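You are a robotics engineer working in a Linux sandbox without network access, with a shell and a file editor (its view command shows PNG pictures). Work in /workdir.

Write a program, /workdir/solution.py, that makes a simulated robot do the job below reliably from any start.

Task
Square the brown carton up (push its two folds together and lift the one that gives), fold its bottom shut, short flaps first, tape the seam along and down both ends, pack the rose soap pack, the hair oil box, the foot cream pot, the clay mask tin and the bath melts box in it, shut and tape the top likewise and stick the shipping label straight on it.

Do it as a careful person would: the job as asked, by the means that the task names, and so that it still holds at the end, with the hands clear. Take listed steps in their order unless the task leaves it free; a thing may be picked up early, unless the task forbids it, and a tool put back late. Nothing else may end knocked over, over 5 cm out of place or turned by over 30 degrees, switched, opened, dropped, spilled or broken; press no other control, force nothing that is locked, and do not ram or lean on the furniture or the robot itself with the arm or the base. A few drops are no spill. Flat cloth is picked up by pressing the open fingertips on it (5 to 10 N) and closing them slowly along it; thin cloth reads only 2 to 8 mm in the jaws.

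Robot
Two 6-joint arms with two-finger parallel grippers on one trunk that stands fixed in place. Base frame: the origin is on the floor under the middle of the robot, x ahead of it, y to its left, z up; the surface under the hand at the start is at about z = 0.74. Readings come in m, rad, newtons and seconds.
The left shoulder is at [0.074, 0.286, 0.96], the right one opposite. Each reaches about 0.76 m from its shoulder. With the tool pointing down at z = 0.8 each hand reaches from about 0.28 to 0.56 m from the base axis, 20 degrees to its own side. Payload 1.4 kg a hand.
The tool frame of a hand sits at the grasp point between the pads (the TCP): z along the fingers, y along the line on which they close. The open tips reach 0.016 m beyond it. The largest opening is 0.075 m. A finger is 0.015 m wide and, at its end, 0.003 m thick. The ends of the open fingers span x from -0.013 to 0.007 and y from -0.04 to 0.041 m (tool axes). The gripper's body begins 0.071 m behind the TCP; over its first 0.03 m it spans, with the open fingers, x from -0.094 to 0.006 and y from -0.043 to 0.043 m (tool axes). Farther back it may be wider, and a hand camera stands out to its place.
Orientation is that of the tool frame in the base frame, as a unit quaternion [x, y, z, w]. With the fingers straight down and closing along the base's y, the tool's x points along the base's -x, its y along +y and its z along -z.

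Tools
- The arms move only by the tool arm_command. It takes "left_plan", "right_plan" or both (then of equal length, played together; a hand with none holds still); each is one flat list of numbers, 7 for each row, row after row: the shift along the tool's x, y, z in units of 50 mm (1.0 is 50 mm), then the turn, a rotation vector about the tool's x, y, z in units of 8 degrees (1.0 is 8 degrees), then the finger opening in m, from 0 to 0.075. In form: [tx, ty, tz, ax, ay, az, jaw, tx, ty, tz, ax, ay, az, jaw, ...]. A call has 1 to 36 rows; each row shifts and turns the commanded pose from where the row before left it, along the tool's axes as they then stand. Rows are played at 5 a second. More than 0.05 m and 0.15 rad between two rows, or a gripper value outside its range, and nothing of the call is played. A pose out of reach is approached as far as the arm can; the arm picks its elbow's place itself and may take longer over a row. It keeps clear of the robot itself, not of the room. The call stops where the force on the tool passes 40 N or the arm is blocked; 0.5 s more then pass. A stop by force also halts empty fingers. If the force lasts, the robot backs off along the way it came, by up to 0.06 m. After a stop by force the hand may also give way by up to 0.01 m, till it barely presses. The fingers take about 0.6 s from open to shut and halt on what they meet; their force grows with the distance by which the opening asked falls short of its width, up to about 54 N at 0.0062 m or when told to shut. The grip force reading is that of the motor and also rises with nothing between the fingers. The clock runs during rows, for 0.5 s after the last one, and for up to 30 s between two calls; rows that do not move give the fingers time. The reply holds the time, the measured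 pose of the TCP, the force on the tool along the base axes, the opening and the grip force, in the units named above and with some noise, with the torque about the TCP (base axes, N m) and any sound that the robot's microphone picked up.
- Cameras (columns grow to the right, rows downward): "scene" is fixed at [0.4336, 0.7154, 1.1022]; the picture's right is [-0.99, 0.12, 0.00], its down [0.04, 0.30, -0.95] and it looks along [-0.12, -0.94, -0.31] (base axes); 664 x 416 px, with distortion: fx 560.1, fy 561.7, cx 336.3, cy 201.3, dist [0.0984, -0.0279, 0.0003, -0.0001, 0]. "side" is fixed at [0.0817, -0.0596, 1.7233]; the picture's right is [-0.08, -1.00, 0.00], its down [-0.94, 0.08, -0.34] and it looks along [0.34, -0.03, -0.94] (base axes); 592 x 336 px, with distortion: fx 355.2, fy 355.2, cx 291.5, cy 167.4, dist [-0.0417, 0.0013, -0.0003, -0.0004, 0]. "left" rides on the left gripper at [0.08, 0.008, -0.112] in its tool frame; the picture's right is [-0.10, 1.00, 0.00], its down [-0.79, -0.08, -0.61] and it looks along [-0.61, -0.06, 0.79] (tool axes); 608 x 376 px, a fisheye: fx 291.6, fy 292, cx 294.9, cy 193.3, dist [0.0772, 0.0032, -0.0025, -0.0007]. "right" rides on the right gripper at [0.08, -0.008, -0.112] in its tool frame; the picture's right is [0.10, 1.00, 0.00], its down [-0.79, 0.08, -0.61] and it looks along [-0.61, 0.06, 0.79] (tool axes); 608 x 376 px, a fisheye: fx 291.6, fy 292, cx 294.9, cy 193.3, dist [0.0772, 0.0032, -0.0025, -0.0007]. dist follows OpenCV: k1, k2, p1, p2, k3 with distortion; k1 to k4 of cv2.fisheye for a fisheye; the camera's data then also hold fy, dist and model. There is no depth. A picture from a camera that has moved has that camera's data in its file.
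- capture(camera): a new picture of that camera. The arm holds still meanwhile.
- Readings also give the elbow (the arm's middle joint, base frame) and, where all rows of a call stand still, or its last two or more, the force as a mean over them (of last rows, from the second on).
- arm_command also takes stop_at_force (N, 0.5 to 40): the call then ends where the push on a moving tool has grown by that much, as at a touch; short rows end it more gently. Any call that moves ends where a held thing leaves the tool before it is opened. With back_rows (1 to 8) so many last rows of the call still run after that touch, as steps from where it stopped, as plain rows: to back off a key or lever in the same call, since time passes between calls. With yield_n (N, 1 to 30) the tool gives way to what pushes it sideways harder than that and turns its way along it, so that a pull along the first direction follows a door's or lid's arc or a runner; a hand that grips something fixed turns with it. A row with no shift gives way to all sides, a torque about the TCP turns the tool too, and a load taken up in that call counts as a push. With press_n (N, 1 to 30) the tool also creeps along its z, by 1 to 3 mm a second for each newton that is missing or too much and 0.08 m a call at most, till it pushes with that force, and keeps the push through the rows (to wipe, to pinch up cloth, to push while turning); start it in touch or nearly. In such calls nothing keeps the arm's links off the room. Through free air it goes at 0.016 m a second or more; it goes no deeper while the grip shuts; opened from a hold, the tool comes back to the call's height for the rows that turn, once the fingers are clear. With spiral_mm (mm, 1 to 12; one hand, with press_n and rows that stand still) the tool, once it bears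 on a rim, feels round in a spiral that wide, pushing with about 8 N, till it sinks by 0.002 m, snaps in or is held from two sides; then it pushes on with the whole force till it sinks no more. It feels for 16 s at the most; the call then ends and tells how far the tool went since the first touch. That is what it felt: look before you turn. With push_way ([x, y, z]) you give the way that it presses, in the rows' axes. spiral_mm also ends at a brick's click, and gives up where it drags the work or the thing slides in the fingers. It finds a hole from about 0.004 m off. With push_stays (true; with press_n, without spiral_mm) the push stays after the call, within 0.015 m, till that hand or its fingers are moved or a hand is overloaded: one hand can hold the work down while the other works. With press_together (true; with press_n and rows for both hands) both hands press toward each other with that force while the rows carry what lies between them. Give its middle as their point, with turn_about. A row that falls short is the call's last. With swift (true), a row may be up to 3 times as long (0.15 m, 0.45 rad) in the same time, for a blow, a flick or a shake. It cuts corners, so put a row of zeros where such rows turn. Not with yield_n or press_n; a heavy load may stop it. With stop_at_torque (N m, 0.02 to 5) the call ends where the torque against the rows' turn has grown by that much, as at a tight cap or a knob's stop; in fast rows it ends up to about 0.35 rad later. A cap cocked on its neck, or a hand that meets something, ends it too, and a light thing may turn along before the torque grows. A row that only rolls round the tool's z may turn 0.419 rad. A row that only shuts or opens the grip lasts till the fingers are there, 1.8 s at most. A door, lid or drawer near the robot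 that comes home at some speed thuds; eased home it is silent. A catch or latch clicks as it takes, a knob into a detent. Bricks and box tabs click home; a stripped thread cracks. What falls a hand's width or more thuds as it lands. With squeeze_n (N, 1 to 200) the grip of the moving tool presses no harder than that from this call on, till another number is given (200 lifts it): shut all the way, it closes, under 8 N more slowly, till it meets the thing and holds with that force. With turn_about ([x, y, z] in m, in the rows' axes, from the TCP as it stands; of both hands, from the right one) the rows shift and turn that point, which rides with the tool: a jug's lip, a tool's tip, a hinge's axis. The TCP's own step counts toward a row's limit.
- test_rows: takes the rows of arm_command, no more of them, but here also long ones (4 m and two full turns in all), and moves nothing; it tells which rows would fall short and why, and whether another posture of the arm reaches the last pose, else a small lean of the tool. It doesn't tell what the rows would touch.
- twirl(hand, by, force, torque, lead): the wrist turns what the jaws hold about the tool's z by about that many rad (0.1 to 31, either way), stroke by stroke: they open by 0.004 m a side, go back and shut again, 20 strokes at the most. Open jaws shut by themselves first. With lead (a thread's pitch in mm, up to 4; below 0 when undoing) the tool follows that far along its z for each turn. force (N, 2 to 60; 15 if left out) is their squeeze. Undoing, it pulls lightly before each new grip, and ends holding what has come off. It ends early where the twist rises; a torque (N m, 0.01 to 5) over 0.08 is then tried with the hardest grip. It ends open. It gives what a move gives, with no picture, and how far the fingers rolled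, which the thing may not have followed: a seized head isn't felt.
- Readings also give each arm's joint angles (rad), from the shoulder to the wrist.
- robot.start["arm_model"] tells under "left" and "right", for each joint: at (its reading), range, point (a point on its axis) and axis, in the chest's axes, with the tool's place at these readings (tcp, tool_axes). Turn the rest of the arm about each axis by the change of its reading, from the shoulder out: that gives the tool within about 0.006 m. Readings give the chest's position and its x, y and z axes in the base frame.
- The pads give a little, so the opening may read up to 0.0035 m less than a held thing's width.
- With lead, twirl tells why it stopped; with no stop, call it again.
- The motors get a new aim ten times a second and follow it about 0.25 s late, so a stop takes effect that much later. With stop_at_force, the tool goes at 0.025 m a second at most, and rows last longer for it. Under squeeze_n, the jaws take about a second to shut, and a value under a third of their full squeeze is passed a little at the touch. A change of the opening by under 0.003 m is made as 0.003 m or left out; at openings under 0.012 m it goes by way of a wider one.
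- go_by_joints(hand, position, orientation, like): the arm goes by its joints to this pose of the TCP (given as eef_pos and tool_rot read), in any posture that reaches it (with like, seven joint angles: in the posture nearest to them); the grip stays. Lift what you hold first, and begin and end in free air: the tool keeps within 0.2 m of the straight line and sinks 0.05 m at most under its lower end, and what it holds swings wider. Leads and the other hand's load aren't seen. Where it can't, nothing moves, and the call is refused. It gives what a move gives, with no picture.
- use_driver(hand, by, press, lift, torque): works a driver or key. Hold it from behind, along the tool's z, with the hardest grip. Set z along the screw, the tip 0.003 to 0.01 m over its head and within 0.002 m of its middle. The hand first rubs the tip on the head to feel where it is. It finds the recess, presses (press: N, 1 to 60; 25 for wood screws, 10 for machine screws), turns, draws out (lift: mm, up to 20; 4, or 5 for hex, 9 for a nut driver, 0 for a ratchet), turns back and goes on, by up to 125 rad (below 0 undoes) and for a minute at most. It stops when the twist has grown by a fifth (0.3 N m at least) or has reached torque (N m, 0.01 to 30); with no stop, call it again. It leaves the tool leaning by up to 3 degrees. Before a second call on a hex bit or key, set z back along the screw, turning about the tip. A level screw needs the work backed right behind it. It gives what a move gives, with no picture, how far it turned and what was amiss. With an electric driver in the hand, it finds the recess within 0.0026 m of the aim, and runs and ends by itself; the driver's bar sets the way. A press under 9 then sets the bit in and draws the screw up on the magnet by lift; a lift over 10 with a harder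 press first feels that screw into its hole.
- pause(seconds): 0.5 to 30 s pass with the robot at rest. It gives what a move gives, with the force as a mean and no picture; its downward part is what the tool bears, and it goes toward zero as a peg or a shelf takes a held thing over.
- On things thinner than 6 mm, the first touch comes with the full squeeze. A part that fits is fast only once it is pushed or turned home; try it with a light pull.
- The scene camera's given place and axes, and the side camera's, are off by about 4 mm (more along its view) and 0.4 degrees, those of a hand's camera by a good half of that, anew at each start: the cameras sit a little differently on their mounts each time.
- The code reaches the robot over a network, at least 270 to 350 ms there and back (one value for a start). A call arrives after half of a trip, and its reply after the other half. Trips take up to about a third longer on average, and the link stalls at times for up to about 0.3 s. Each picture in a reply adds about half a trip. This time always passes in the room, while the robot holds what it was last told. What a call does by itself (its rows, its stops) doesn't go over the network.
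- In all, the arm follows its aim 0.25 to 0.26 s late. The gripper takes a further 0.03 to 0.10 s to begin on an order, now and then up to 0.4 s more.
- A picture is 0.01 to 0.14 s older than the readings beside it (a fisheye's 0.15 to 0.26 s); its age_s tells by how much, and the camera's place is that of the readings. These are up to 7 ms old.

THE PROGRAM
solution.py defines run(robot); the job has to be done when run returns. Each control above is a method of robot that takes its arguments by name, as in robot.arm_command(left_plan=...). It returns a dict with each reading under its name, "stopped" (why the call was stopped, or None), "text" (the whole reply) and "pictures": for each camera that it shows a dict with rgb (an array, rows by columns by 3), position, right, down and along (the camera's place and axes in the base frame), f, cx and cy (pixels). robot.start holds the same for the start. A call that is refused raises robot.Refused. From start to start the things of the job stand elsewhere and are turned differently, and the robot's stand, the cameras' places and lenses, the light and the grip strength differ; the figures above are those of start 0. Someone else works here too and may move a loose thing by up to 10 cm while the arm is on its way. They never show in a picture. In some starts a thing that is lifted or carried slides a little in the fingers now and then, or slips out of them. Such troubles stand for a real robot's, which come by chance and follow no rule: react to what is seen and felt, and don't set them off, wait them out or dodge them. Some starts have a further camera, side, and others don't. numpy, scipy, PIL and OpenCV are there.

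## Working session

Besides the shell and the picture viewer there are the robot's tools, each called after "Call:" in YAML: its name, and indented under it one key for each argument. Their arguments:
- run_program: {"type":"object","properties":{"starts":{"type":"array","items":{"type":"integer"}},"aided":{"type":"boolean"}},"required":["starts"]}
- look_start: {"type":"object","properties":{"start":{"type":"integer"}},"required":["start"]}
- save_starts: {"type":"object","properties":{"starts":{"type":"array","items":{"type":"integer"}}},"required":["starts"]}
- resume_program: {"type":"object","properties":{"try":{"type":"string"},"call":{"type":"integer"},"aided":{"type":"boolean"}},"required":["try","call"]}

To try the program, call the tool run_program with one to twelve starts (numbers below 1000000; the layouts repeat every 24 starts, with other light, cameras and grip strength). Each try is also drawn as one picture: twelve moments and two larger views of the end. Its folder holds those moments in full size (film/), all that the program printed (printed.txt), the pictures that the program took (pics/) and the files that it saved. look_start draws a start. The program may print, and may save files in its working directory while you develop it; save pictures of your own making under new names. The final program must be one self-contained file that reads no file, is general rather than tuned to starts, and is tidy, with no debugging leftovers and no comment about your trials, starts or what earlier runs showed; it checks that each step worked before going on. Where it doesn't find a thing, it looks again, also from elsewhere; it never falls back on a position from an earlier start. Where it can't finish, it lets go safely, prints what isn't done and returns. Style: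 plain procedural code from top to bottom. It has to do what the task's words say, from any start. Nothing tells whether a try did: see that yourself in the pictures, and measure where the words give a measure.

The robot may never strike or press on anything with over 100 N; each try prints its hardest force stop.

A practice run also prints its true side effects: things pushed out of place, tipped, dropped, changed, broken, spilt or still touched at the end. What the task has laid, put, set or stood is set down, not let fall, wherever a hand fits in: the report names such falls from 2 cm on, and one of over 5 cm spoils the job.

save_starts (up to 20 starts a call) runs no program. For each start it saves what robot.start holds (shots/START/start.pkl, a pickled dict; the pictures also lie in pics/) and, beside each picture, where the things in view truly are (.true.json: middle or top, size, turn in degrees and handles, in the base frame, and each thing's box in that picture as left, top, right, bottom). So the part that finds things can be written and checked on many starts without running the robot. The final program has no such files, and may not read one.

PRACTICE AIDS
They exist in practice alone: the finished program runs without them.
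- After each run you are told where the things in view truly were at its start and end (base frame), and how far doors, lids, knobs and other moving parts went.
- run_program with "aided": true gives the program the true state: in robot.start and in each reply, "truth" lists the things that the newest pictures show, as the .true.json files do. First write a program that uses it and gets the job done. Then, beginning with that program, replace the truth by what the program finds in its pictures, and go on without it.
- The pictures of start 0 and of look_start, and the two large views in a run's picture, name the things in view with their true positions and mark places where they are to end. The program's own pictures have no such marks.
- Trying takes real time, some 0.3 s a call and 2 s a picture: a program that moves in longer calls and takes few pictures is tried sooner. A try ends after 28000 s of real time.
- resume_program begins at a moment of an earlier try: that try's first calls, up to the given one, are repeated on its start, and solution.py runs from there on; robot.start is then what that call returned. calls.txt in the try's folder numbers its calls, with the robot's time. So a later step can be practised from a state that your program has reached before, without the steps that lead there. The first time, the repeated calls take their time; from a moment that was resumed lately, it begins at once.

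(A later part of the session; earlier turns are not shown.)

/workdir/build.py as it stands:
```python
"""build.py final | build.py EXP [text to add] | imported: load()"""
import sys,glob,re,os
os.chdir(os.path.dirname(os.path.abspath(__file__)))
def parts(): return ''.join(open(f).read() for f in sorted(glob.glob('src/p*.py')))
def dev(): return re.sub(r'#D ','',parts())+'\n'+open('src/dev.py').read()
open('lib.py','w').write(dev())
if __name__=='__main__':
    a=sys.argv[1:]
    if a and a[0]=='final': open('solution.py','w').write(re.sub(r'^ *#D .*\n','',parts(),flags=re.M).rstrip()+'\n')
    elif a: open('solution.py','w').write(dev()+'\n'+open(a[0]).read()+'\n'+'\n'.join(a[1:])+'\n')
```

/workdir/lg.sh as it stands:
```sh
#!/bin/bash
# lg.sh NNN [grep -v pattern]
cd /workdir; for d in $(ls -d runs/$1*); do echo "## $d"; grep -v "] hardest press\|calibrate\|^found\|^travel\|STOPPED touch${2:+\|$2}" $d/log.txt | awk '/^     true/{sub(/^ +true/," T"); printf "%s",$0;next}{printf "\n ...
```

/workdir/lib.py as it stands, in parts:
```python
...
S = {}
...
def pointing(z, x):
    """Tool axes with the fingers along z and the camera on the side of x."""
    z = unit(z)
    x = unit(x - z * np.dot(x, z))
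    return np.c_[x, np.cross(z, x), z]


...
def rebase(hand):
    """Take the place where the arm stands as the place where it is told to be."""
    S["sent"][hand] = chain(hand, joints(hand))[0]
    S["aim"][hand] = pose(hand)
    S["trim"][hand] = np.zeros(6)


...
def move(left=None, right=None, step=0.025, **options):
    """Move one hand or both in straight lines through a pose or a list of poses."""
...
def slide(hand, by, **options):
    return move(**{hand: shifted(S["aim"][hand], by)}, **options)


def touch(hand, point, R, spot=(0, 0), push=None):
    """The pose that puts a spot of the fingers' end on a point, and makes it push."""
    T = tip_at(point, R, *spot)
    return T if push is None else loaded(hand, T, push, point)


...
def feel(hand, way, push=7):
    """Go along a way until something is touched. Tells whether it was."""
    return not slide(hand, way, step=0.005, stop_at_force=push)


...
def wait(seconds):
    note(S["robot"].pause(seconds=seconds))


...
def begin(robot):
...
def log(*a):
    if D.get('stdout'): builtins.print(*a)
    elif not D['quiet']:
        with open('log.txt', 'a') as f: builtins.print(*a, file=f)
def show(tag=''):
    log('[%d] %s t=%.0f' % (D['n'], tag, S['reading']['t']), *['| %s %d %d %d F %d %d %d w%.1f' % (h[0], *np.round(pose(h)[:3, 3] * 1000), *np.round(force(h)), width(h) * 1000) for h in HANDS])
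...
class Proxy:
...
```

Call:
resume_program:
  try: "070_start6"
  call: 351
  aided: true

```text
start 6: the program ran to its end; ended at 1304 s after 412 calls; force stops 1, the hardest at 54 N; side effects: order gun is still touched; picture: runs/080_start6/film.png
truly, at the start (base frame, m): brown carton middle [0.525, -0.155, 0.742], turned -90.0 degrees; rose soap pack middle [0.443, 0.167, 0.754], turned 77.0 degrees; brown carton inside top [0.483, -0.155, 0.818], turned -90.0 degrees; hair oil box middle [0.535, 0.183, 0.757], turned 78.0 degrees; foot cream pot middle [0.4, -0.02, 0.759], turned -7.0 degrees; clay mask tin middle [0.543, 0.063, 0.754], turned 20.0 degrees; bath melts box middle [0.421, 0.079, 0.758], turned 4.0 degrees; shipping label middle [0.64, 0.115, 0.815], turned -90.0 degrees; purple face cloth middle [0.452, 0.385, 0.768], its own corners [[0.475, 0.497, 0.743], [0.511, 0.38, 0.745], [0.418, 0.271, 0.743], [0.516, 0.402, 0.786]], 21% lying open; brown carton left bottom flap middle [0.443, -0.125, 0.748], turned to 0.0 degrees (shut 90.0, open 0.0); brown carton front bottom flap middle [0.439, -0.155, 0.742], turned to 0.0 degrees (shut 90.0, open 0.0); brown carton back bottom flap middle [0.439, -0.305, 0.751], turned to 0.0 degrees (shut 90.0, open 0.0); brown carton left wall middle [0.525, -0.125, 0.748], turned to 2.0 degrees (shut 90.0, open 0.0); brown carton right bottom flap middle [0.443, -0.335, 0.744], turned to -0.0 degrees (shut 90.0, open 0.0); brown carton back wall middle [0.525, -0.305, 0.751], turned to 178.0 degrees (shut 90.0, open 0.0); brown carton left top flap middle [0.607, -0.125, 0.748], turned to 0.0 degrees (shut 90.0, open 0.0)
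truly, at the end (base frame, m): shipping label middle [0.64, 0.115, 0.815], turned -90.0 degrees; teal tape gun middle [0.36, -0.084, 0.949], turned -58.0 degrees; label feeder middle [0.666, 0.115, 0.777], turned -90.0 degrees
truly, parts that move: brown carton left bottom flap turns from 90 (shut) to 0 (open) degrees: 0 at the start, 0 to 89.9 on the way, 89.7 at the end; brown carton front bottom flap turns from 90 (shut) to 0 (open) degrees: 0 at the start, 0 to 90.2 on the way, 90 at the end; brown carton back bottom flap turns from 90 (shut) to 0 (open) degrees: 0 at the start, 0 to 90.2 on the way, 90 at the end; brown carton left wall turns from 90 (shut) to 0 (open) degrees: 2 at the start, 2 to 87.4 on the way, 87.4 at the end; brown carton right bottom flap turns from 90 (shut) to 0 (open) degrees: -0 at the start, -0 to 89.9 on the way, 89.7 at the end; brown carton back wall turns from 90 (shut) to 0 (open) degrees: 178 at the start, 92.6 to 178 on the way, 92.6 at the end; brown carton left top flap turns from 90 (shut) to 0 (open) degrees: 0 at the start, -64.1 to 125.3 on the way, 88.8 at the end; brown carton right wall turns from 90 (shut) to 0 (open) degrees: 87.4 at the start, 87.4 to 87.4 on the way, 87.4 at the end
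```

```bash
cd /workdir; W=170 ./lg.sh 080 "choose\|seen\|took\|^pack\|] set"
```

```text
## runs/080_start6

 [360] STOPPED stopped in row 4 (left hand): the held thing left the tool; the commanded pose is now the measured o
[362] pinch t=656 | l 356 -188 928 F 0 1 2 w3.7 | r 240 -412 1032 F 0 1 0 w0.0 T [0.454, -0.166, 0.901] -57.0 tilt 171 sh 87 bT=3 fT=-12
part 0
[364] hanging t=661 | l 445 -118 964 F -4 4 -2 w3.0 | r 240 -412 1032 F 0 0 0 w0.0 T [0.431, -0.164, 0.867] -57.0 tilt 72 sh 87 bT=3 fT=-2
[367] down t=666 | l 480 -165 895 F 3 -4 0 w3.0 | r 240 -412 1032 F 1 0 0 w0.0 T [0.491, -0.198, 0.793] -59.0 tilt 89 sh 87 bT=3 fT=-2
[377] long spread t=678 | l 512 -150 884 F -8 3 0 w3.4 | r 372 -318 888 F 4 2 -1 w2.6 T [0.496, -0.2, 0.794] -61.0 tilt 90 sh 87 bT=-15 fT=-38
== stand at call 388 t=692
[398] spread t=710 | l 355 -112 875 F 3 -5 4 w0.0 | r 509 -372 877 F -4 3 3 w0.0 T [0.494, -0.203, 0.79] -62.0 tilt 90 sh 87 bT=-4 fT=-20 lT=-64 rT=-62
== spread at call 405 t=719
 off [ 1.721 -1.249 1.04 ]
 off [-0.476 0.552 -5.672] T [0.497, -0.208, 0.79] -61.0 tilt 90 sh 87 bT=-4 fT=-20 lT=-35 rT=-34
 good (array([52., 29., 21.]), 0, 0)
== soap at call 455 t=806
 off [-0.244 0.475 -1.816]
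 off [ 1.997 1.717 -1.677] T [0.497, -0.208, 0.79] -61.0 tilt 90 sh 87 bT=-4 fT=-20 lT=-35 rT=-34
 good (array([-44., 39., 24.]), 2, 0)
== oil at call 503 t=890
 UNREACHABLE right [ 31. 29. 78. 90. 104. -88.] -0.03
 UNREACHABLE right [ 28. 29. 79. 88. 99. -91.] -0.01
 off [0.095 0.906 5.305]
 UNREACHABLE right [ 31. 29. 78. 90. 104. -88.] -0.03 T [0.505, -0.214, 0.79] -64.0 tilt 90 sh 87 bT=-4 fT=-20 lT=-35 rT=-34
 good (array([-64., -22., 26.]), -5, 0)
== cream at call 531 t=940
 off [ 1.07 -1. 1.266]
 off [ 0.614 0.087 -5.42 ] T [0.505, -0.214, 0.79] -64.0 tilt 90 sh 87 bT=-4 fT=-20 lT=-35 rT=-34
 good (array([ -9., -20., 19.]), 25, 4)
== mask at call 580 t=1025
 off [-0.052 -0.258 -2.918] T [0.505, -0.214, 0.79] -64.0 tilt 90 sh 87 bT=-4 fT=-20 lT=-35 rT=-34
 good (array([ 59., -26., 25.]), -7, 0)
== melts at call 609 t=1068
[617] 75 t=1086 | l 412 -197 864 F -6 9 4 w0.0 | r 461 -292 867 F 4 -3 2 w0.0 T [0.505, -0.214, 0.79] -64.0 tilt 90 sh 87 bT=-4 fT=-20 lT=77 rT=78
[619] deep t=1088 | l 407 -191 825 F 1 -1 4 w0.0 | r 465 -302 824 F -5 2 3 w0.0 T [0.505, -0.214, 0.79] -64.0 tilt 90 sh 87 lT=123 rT=120
== short at call 626 t=1102
[630] far pinch t=1112 | l 481 -124 882 F -1 2 1 w2.6 | r 465 -291 969 F -3 0 -1 w0.0 T [0.504, -0.214, 0.79] -63.0 tilt 90 sh 87 bT=-4 fT=-20 lT=75 rT=72
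[639] chord t=1125 | l 471 -131 884 F 2 0 1 w2.6 | r 402 -211 853 F -5 0 3 w0.0 T [0.505, -0.215, 0.79] -63.0 tilt 90 sh 87 bT=-4 fT=-9 rT=92
[641] 45 t=1128 | l 435 -150 871 F 1 1 2 w2.6 | r 403 -211 851 F 0 -1 3 w0.0 T [0.505, -0.215, 0.79] -62.0 tilt 90 sh 87 bT=-4 fT=42 lT=92 rT=92
[644] 62 t=1132 | l 428 -153 860 F 0 0 3 w2.6 | r 379 -251 941 F 3 -1 -1 w0.0 T [0.504, -0.216, 0.79] -63.0 tilt 90 sh 87 bT=-4 fT=60 rT=86
[650] taken t=1142 | l 428 -153 859 F 3 -4 -1 w2.6 | r 468 -258 885 F -1 0 15 w0.0 T [0.504, -0.215, 0.79] -63.0 tilt 90 sh 87 bT=-4 fT=63 rT=86
[653] let go t=1144 | l 381 -118 866 F 1 -2 -2 w9.1 | r 468 -258 880 F -2 0 6 w0.0 T [0.504, -0.215, 0.79] -63.0 tilt 90 sh 87 bT=-4 fT=67 rT=87
[655] down t=1146 | l 381 -117 868 F 1 -2 -2 w9.1 | r 464 -259 856 F -5 0 17 w0.0 T [0.504, -0.215, 0.79] -63.0 tilt 90 sh 87 bT=-4
[664] near pinch t=1156 | l 327 -205 881 F 3 -5 0 w2.6 | r 464 -259 856 F -4 1 18 w0.0 T [0.504, -0.215, 0.79] -63.0 tilt 90 sh 87
[666] 62 t=1160 | l 362 -184 859 F -3 2 1 w2.6 | r 465 -258 856 F -2 0 18 w0.0 T [0.505, -0.215, 0.79] -63.0 tilt 90 sh 87 bT=60
[672] taken t=1168 | l 363 -184 859 F 0 -2 0 w2.6 | r 414 -289 882 F 1 0 15 w0.0 T [0.506, -0.215, 0.79] -63.0 tilt 90 sh 87 bT=60 fT=69
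[675] let go t=1171 | l 363 -128 873 F 3 -2 -3 w9.1 | r 415 -288 881 F 0 0 6 w0.0 T [0.507, -0.215, 0.79] -64.0 tilt 90 sh 87 bT=62 fT=53
[677] down t=1173 | l 362 -127 873 F 2 -2 -2 w9.1 | r 420 -286 856 F -1 0 18 w0.0 T [0.507, -0.215, 0.79] -64.0 tilt 90 sh 87 fT=53
== long at call 684 t=1181
[689] astride t=1197 | l 396 -171 844 F 0 0 19 w49.9 | r 418 -287 955 F 2 -1 -1 w0.0 T [0.507, -0.215, 0.79] -64.0 tilt 90 sh 87
== hold at call 694 t=1197
 [699] STOPPED stopped in row 4 (right hand): the force on the tool passed its limit at 54 N (the readings are from
 in hand [ 0.001 -0. -0.001 1.064 0.924 0.347] 0.67
== gun at call 718 t=1232
 [722] roll 125 -75 at 124 1 -77 drift 1 -1 1 F 4 1 -5 rips 15
 [724] roll 120 -75 at 120 3 -74 drift 1 -2 1 F 8 3 -5 rips 16
 [726] roll 120 -70 at 70 -11 -66 drift 1 4 -1 F 7 1 -6 rips 16
 [728] roll 120 -50 at 70 -4 -48 drift 1 6 -2 F 4 -1 -7 rips 16
 [730] roll 120 -30 at 70 -1 -30 drift 1 7 -2 F 5 -1 -7 rips 16
 [732] roll 120 -15 at 70 1 -13 drift 1 6 -4 F 4 -1 -6 rips 16
 [734] roll 120 -4 at 71 1 -3 drift 1 6 -4 F 4 2 -5 rips 16
 [736] roll 118 -2 at 98 3 -5 drift 1 4 -3 F 4 3 -3 rips 16
 [737] roll 116 8 at 101 5 8 drift 1 1 -2 F 4 3 -4 rips 16
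 [738] roll 108 12 at 104 1 10 drift 4 1 -1 F 4 2 -3 rips 16
 [739] roll 96 12 at 89 -9 2 drift 8 6 -1 F 4 2 -3 rips 16
 [740] roll 70 12 at 73 -17 -7 drift 7 12 -1 F 4 2 -3 rips 16
 [741] heard: snap, rip
 [741] roll 20 12 at 39 -14 -4 drift 1 15 -1 F 5 2 -4 rips 17
[741] half t=1266 | l 403 -183 860 F 0 0 5 w50.1 | r 455 -272 1031 F 4 -3 -4 w21.8 T [0.473, -0.146, 0.79] -67.0 tilt 90 sh 87 bT=81 fT=81 T stz 39 -14 -4
holder [(np.float64(0.005058713895634623), 33, array([ -0.085, 1.3 , 1. , -80. ])), (np.float64(0.006916709167987648), 24, array([ -0.085, 1.3 , 0.6 , -40. ])), (np.float
 [745] roll 5 12 at -7 -20 -13 drift 7 15 -1 F 2 4 -3 rips 17
 [746] roll -8 12 at -16 -21 -14 drift 11 15 -1 F 2 4 -2 rips 17
 [747] roll -22 12 at -28 -16 -14 drift 14 15 -1 F 2 0 -2 rips 17
 [748] roll -35 12 at -41 -11 -12 drift 15 15 -1 F 2 0 -2 rips 17
 [749] roll -49 12 at -54 -5 -9 drift 15 15 -1 F 2 1 -1 rips 17
 [750] heard: snap
 [750] roll -62 12 at -80 5 -14 drift 15 12 -1 F 0 0 -1 rips 17
 [751] roll -76 12 at -100 7 -18 drift 15 8 -1 F 2 -3 -4 rips 17
 [752] heard: thud, thud, thud, thud
 [752] roll -90 12 at -118 9 -22 drift 15 2 -1 F 3 -2 -4 rips 17
 searched [ 0.344 -0.337 -81.662 91.137 90.316 92.684 90.541 91.764] 0.15 err -95 -255 yaw -70.7 sh 0
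 searched [ 0.327 -0.363 -91.954 92.001 89.587 92.684 90.561 91.787] 0.17 err -98 -280 yaw -81.0 sh 0
 searched [ 0.327 -0.364 -91.988 91.175 89.114 92.684 90.55 91.946] 0.17 err -98 -282 yaw -81.0 sh 0
```

```bash
cd /workdir; sed -n '/== hold/,/== gun/p' runs/080*/log.txt | cut -c1-200; sed -n 695,703p runs/080*/calls.txt; grep -rh "passed its limit" runs/080*/printed.txt runs/080*/*.txt | head -2 | cut -c1-600; cat off.py | head -30; ls runs/080*/ runs/080*/film
```

```text
== hold at call 694 t=1197
travel right 2 corners 24 rows
   seen gun [ 0.714 -0.517 31.561] 0.72 err 146 30 yaw -0.4
   [699] STOPPED stopped in row 4 (right hand): the force on the tool passed its limit at 54 N (the readings are from
travel right 2 corners 2 rows
   seen gun [ 0.714 -0.518 31.166] 0.72 err 146 29 yaw -0.8
travel right 3 corners 29 rows
   in hand [ 0.001 -0.    -0.001  1.064  0.924  0.347] 0.67
== gun at call 718 t=1232
695 1205.2 s arm_command
696 1205.5 s capture
697 1206.0 s capture
698 1206.4 s capture
699 1208.4 s arm_command
700 1209.8 s arm_command
701 1211.2 s arm_command
702 1212.6 s arm_command
703 1214.1 s arm_command
   [699] STOPPED stopped in row 4 (right hand): the force on the tool passed its limit at 54 N (the readings are from
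import sys,glob; sys.path[:0]=['/workdir','/workdir/tmp']
import lib; from lib import *; from fake import Fake; import model; from tools_m import montage
D['stdout']=1
def loadrun(k):
    d=sorted(glob.glob('runs/%s*'%k))[-1]; P,s=pickle.load(open(d+'/pics.pkl','rb')); n=int(d.split('start')[1]); S.clear(); S.update(s); S['shape']=globals().get(S.get('shape')); S['robot']=Fake(n%24); S['fault']=dict.fromkeys(HANDS,USUAL_FAULT) if k.startswith('045') else S['fault']; return [develop(p) for p in P],n
def overlay(pic,blocks,cover=(),s=1,im=None):
    if im is None: im=cv2.resize(pic['rgb'][:,:,::-1],None,fx=s,fy=s,interpolation=cv2.INTER_CUBIC); e=cv2.resize(cv2.morphologyEx(pic['free'],cv2.MORPH_GRADIENT,np.ones((2,2))),im.shape[1::-1]); im[e>0]=(255,255,0)
    m=edge_marks(pic,blocks,cover)
    for p in (project(pic,mark_points(blocks,m))+0.5)*s-0.5: cv2.circle(im,tuple(np.round(p*8).astype(int).tolist()),10,(0,0,255),-1,cv2.LINE_AA,3)
    return im
def prep(n):
    P,s=pickle.load(open('tmp/prep%d.pkl'%n,'rb')); S.clear(); S.update(s); S['robot']=Fake(n%24); return P
def crops(pics,c,B,k,w=140,h=110,s=2,cover=()):
    sc=[in_view(p,c+grid([-.04,0,.04],[-.04,.04],[0]))[1].mean()**3/np.linalg.norm(p['eye']-c) for p in pics]; out=[]
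    for i in np.argsort(sc)[::-1][:k]:
        p=pics[i]; x,y=project(p,c[None])[0].astype(int); x0=np.clip(x-w,0,p['rgb'].shape[1]-2*w); y0=np.clip(y-h,0,p['rgb'].shape[0]-2*h); out.append(overlay(p,B,cover,s=s)[s*y0:s*(y0+2*h),s*x0:s*(x0+2*w)])
    return out
def ortho(pics,z=TABLE,x=(0.1,0.95),y=(-0.8,0.6),r=0.0025):
    xs=np.arange(x[1],x[0],-r); ys=np.arange(y[1],y[0],-r); P=np.stack([*np.meshgrid(xs,ys,indexing='ij'),np.full((len(xs),len(ys)),z)],-1); st=[]
    for p in pics:
        (a,b),s=in_view(p,P); im=p['rgb'][a,b].astype(np.float32); im[~s]=np.nan; st.append(im)
    import warnings; warnings.simplefilter('ignore'); im=np.nan_to_num(np.nanmedian(st,0))[:,:,::-1].astype(np.uint8).copy()
    for v in np.arange(0.1,1,0.1): cv2.line(im,(0,int((x[1]-v)/r)),(12,int((x[1]-v)/r)),(0,0,255))
    return im
runs/080_start6/:
calls.txt
film
film.png
log.txt
mark_cream.pkl
mark_gun.pkl
mark_hold.pkl
mark_long.pkl
mark_mask.pkl
mark_melts.pkl
mark_oil.pkl
mark_short.pkl
mark_soap.pkl
mark_spread.pkl
mark_stand.pkl
pics
pics.pkl
printed.txt
solution.py

runs/080_start6/film:
00_631s.png
01_666s.png
02_719s.png
03_815s.png
04_988s.png
05_1078s.png
06_1129s.png
07_1147s.png
08_1173s.png
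09_1205s.png
10_1295s.png
11_1304s.png
```

```bash
cd /workdir; cat > exp/stop.py <<'E'
def run(robot):
    begin(Proxy(robot)); S['things']={}
    R=pointing([0.3,0,-1],-X)
    def press(): 
        rebase('left'); move(left=touch('left',np.array([0.42,0.05,0.76]),R)); move(left=touch('left',np.array([0.42,0.05,0.738]),R,push=-20*Z),step=0.006); wait(1); show('pressing')
    S['jaw'].update(left=0.0,right=0.0)
    move(left=touch('left',np.array([0.42,0.05,0.80]),R),right=touch('right',np.array([0.42,-0.45,0.78]),R))
    press()
    feel('right',-0.06*Z); log(S['reading']['stopped']); wait(1); show('after touch')
    slide('right',0.03*Z); press()
    slide('right',-0.09*Z,step=0.004); log(S['reading']['stopped']); wait(1); show('after limit')
    slide('right',0.05*Z); slide('left',0.05*Z)
E
python3 build.py exp/stop.py
```

```text
(no output)
```

Call:
run_program:
  starts: [0]
  aided: true

```text
start 0: the program ran to its end; ended at 31 s after 14 calls; force stops 2, the hardest at 46 N; side effects: none; picture: runs/081_start0/film.png
truly, at the start (base frame, m): brown carton middle [0.355, -0.184, 0.742], turned -65.0 degrees; rose soap pack middle [0.277, 0.166, 0.754], turned -105.0 degrees; brown carton inside top [0.316, -0.201, 0.818], turned -65.0 degrees; hair oil box middle [0.352, 0.128, 0.757], turned -99.0 degrees; foot cream pot middle [0.267, -0.01, 0.759], turned 115.0 degrees; clay mask tin middle [0.46, -0.009, 0.754], turned 36.0 degrees; bath melts box middle [0.569, -0.179, 0.758], turned -163.0 degrees; shipping label middle [0.459, 0.178, 0.815], turned -87.0 degrees; brown carton left wall middle [0.342, -0.156, 0.748], turned to 2.0 degrees (shut 90.0, open 0.0); brown carton left bottom flap middle [0.267, -0.191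, 0.748], turned to 0.0 degrees (shut 90.0, open 0.0); brown carton front bottom flap middle [0.276, -0.22, 0.742], turned to 0.0 degrees (shut 90.0, open 0.0); brown carton left top flap middle [0.417, -0.122, 0.748], turned to 0.0 degrees (shut 90.0, open 0.0); brown carton back wall middle [0.418, -0.32, 0.751], turned to 178.0 degrees (shut 90.0, open 0.0); brown carton front top flap middle [0.433, -0.147, 0.742], turned to 0.0 degrees (shut 90.0, open 0.0); brown carton back bottom flap middle [0.339, -0.356, 0.751], turned to 0.0 degrees (shut 90.0, open 0.0); brown carton back top flap middle [0.496, -0.283, 0.751], turned to 0.0 degrees (shut 90.0, open 0.0)
truly, at the end (base frame, m): brown carton middle [0.352, -0.165, 0.742], turned -64.0 degrees; rose soap pack middle [0.277, 0.166, 0.754], turned -105.0 degrees; brown carton inside top [0.314, -0.183, 0.818], turned -64.0 degrees; hair oil box middle [0.352, 0.128, 0.757], turned -99.0 degrees; foot cream pot middle [0.267, -0.01, 0.759], turned 115.0 degrees; clay mask tin middle [0.46, -0.009, 0.754], turned 36.0 degrees; bath melts box middle [0.569, -0.179, 0.758], turned -163.0 degrees; shipping label middle [0.459, 0.178, 0.815], turned -87.0 degrees; teal tape gun middle [0.405, -0.529, 0.769], turned 17.0 degrees; brown carton back bottom flap middle [0.339, -0.337, 0.751], turned to 0.0 degrees (shut 90.0, open 0.0); label feeder middle [0.485, 0.179, 0.777], turned -87.0 degrees; brown carton back wall middle [0.417, -0.3, 0.751], turned to 178.0 degrees (shut 90.0, open 0.0); brown carton right top flap middle [0.504, -0.292, 0.744], turned to 0.0 degrees (shut 90.0, open 0.0); brown carton left top flap middle [0.414, -0.102, 0.748], turned to 0.0 degrees (shut 90.0, open 0.0); brown carton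 back top flap middle [0.495, -0.263, 0.751], turned to 0.0 degrees (shut 90.0, open 0.0); brown carton front top flap middle [0.43, -0.128, 0.742], turned to 0.0 degrees (shut 90.0, open 0.0)
truly, parts that move: brown carton left wall turns from 90 (shut) to 0 (open) degrees: 2 at the start, 2 to 2 on the way, 2 at the end; brown carton left bottom flap turns from 90 (shut) to 0 (open) degrees: 0 at the start, 0 to 0 on the way, 0 at the end; brown carton front bottom flap turns from 90 (shut) to 0 (open) degrees: 0 at the start, 0 to 0 on the way, 0 at the end; brown carton left top flap turns from 90 (shut) to 0 (open) degrees: 0 at the start, 0 to 0 on the way, 0 at the end; brown carton back wall turns from 90 (shut) to 0 (open) degrees: 178 at the start, 178 to 178 on the way, 178 at the end; brown carton front top flap turns from 90 (shut) to 0 (open) degrees: 0 at the start, 0 to 0 on the way, 0 at the end; brown carton back bottom flap turns from 90 (shut) to 0 (open) degrees: 0 at the start, 0 to 0 on the way, 0 at the end; brown carton back top flap turns from 90 (shut) to 0 (open) degrees: 0 at the start, 0 to 0 on the way, 0 at the end
```

```bash
cd /workdir; W=500 ./lg.sh 081
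```

```text
## runs/081_start0

[4] pressing t=9 | l 408 58 751 F 0 -1 29 w0.0 | r 413 -448 797 F -3 1 1 w0.0
stopped in row 8 (right hand): the force on the tool changed by as much as was asked; the commanded pose now lies on the row's line, as far along as the tool got
[6] after touch t=13 | l 412 55 759 F 0 -1 13 w0.0 | r 413 -446 768 F 0 1 -2 w0.0
 [9] STOPPED stopped in row 8 (left hand): the force on the tool passed its limit at 40 N (the readings are from 
[10] pressing t=21 | l 406 57 760 F -1 1 2 w0.0 | r 414 -445 797 F 0 -1 -1 w0.0
 [11] STOPPED stopped in row 17 (right hand): the force on the tool passed its limit at 46 N (the readings are fro
stopped in row 17 (right hand): the force on the tool passed its limit at 46 N (the readings are from after the stop); the commanded pose is now the measured one
[12] after limit t=28 | l 404 59 760 F 0 1 0 w0.0 | r 413 -443 760 F 1 0 0 w0.0
```

```bash
cd /workdir; sed -n 1,85p src/p4_vision.py; grep -n -A16 "^def likeness\|^def colour_scores\|^def search\|^def filling" src/p5_fit.py | cut -d- -f2- | cut -c1-140
```

```text
# ------------------------------------------------------------------ pictures

def given_frame(shot):
    R = np.array([shot["right"], shot["down"], shot["along"]], float).T
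    return frame(shot["position"], Rotation.from_matrix(R).as_matrix())


def camera_frame(pic, fault):
    """Where a camera truly was, given the faults of its arm or of its stand."""
    if pic["name"] in HANDS:
        tool = true_chain(pic["name"], pic["q"], fault)[0]
        return tool @ S["mount"][pic["name"]] @ nudge(fault[12:18])
    return pic["given"] @ nudge(fault)


def project(pic, points, T=None):
    T = pic["T"] if T is None else T
    seen = (points - T[:3, 3]) @ T[:3, :3]
    k = pic["dist"]
    if pic["model"] == "fisheye":
        r = np.hypot(seen[..., 0], seen[..., 1]) + 1e-12
        t = np.arctan2(r, seen[..., 2])
        scale = t * np.polyval([*k[::-1], 1], np.minimum(t * t, 2.5)) / r
        x, y = seen[..., 0] * scale, seen[..., 1] * scale
    else:
        depth = np.maximum(seen[..., 2], 1e-3)
        a, b = seen[..., 0] / depth, seen[..., 1] / depth
        r2 = np.minimum(a * a + b * b, 1.5)
        scale = np.polyval([k[4], k[1], k[0], 1], r2)
        x = a * scale + 2 * k[2] * a * b + k[3] * (r2 + 2 * a * a)
        y = b * scale + 2 * k[3] * a * b + k[2] * (r2 + 2 * b * b)
    return np.stack([pic["f"] * x + pic["cx"], pic["fy"] * y + pic["cy"]], -1)


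def sight_lines(pic, pixels):
    """Directions through pixels, in the camera's axes."""
    K = np.array([[pic["f"], 0, pic["cx"]], [0, pic["fy"], pic["cy"]], [0, 0, 1]])
    lens = cv2.fisheye if pic["model"] == "fisheye" else cv2
    plain = lens.undistortPoints(np.reshape(pixels, (-1, 1, 2)).astype(float), K, pic["dist"])
    return unit(np.c_[plain[:, 0], np.ones(len(plain))])


def develop(pic):
    """Place the camera by the present calibration, and blot out the robot."""
    name = pic["name"]
    pic["T"] = camera_frame(pic, S["fault"][name])
    pic["eye"] = pic["T"][:3, 3]
    pic["free"] = np.ones(pic["rgb"].shape[:2], np.uint8)
    for hand, (q, opening) in pic["arms"].items():
        balls = arm_balls(hand, q, opening, with_load=False)
        balls = balls if pic["held"][hand] is None else np.vstack(
            [balls, put(true_chain(hand, q)[0], pic["held"][hand])])
        balls[:, 3] += 0.002 if hand == name else 0.007
        rays = balls[:, :3] - pic["eye"]
        balls = balls[unit(rays) @ pic["T"][:3, 2] > 0.2]
        rays = balls[:, :3] - pic["eye"]
        across = unit(np.cross(rays, pic["T"][:3, 1]))
        rim = sum(wave(np.arange(0, 360, 30))[:, None] * side[:, None]
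                  for wave, side in ((cos, across), (sin, unit(np.cross(rays, across)))))
        outlines = project(pic, balls[:, None, :3] + 1.05 * balls[:, None, 3:] * rim)
        for outline in outlines[np.linalg.norm(rays, axis=1) > 1.5 * balls[:, 3]]:
            cv2.fillConvexPoly(pic["free"], outline.clip(-9999, 9999).astype(np.int32), 0)
    logs = np.log(cv2.GaussianBlur(pic["rgb"].astype(np.float32), (0, 0), 0.7) + 8)
    pic["tone"] = logs @ np.float32([[1 / 3, 1, 0], [1 / 3, -1, 1], [1 / 3, 0, -1]])
    return pic


def snap(name):
    """A new picture. Its tone holds brightness, redness and yellowness as logarithms."""
    shot = S["robot"].capture(camera=name)["pictures"][name]
    pic = {key: shot[key] for key in ("rgb", "f", "cx", "cy")}
    pic.update(name=name, given=given_frame(shot), fy=shot.get("fy", shot["f"]),
               model=shot.get("model"), dist=np.array(shot.get("dist", np.zeros(5)), float),
               arms={hand: (joints(hand), width(hand)) for hand in HANDS},
               held=dict(S["held"]))
    if name in HANDS:
        pic["q"] = solve_arm(name, pic["given"] @ inverse(S["mount"][name]))[0]
    #D keep_pic(pic)
    return develop(pic)


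def fixed_cameras():
    return [name for name in S["fault"] if name not in HANDS]


151:def likeness(pic, colours):
    """How much each pixel is like one of some colours (mean tone, spread)."""
    tone = pic["tone"] - np.float32(S["white"][pic["name"]])
    return np.max([np.exp(-0.5 * (((tone - np.float32(mean)) / np.float32(spread)) ** 2).sum(2))
                   for mean, spread in colours], 0)


158:def filling(blocks, n=4):
    """Points that fill some blocks."""
    points = []
    for T, half, is_round in blocks:
        cube = grid(*[np.linspace(-0.85, 0.85, n) if size > 0.006 else [0] for size in half])
        if is_round:
            cube = cube[np.hypot(cube[:, 0], cube[:, 1]) < 0.95]
        points.append(apply(T, cube * half))
    return np.vstack(points)


169:def colour_scores(pics, maps, points):
    """For each set of points (sets, points, 3), how well it lies on its colour."""
    total, count = 0.0, 0.15 * points.shape[1]
    for pic, like in zip(pics, maps):
        pixels, seen = in_view(pic, points)
        total, count = total + (like[pixels] * seen).sum(1), count + seen.sum(1)
    return total / count


178:def search(pics, parts, places, steps, count=1):
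    """The level places (x, y, yaw) at which parts (points, colours, weight) show best."""
    maps = [[likeness(pic, colours) for pic in pics] for _, colours, _ in parts]

    def scores_of(some):
        frames = flat(*some.T)
        return np.prod([(colour_scores(pics, like, apply(frames, points)) + 0.01) ** weight
                        for (points, _, weight), like in zip(parts, maps)], 0)

    places = np.array(places, float)
    scores, found = scores_of(places), []
    while len(found) < count and scores.max() > -1:
        best = places[scores.argmax()]
        scores[np.linalg.norm((places - best) * [1, 1, 0.001], axis=1) < 0.07] = -1
        for part in (0.5, 0.25, 0.125):
            near = best + part * grid(*[(-d, 0, d) if d else (0,) for d in steps])
            values = scores_of(near)
```

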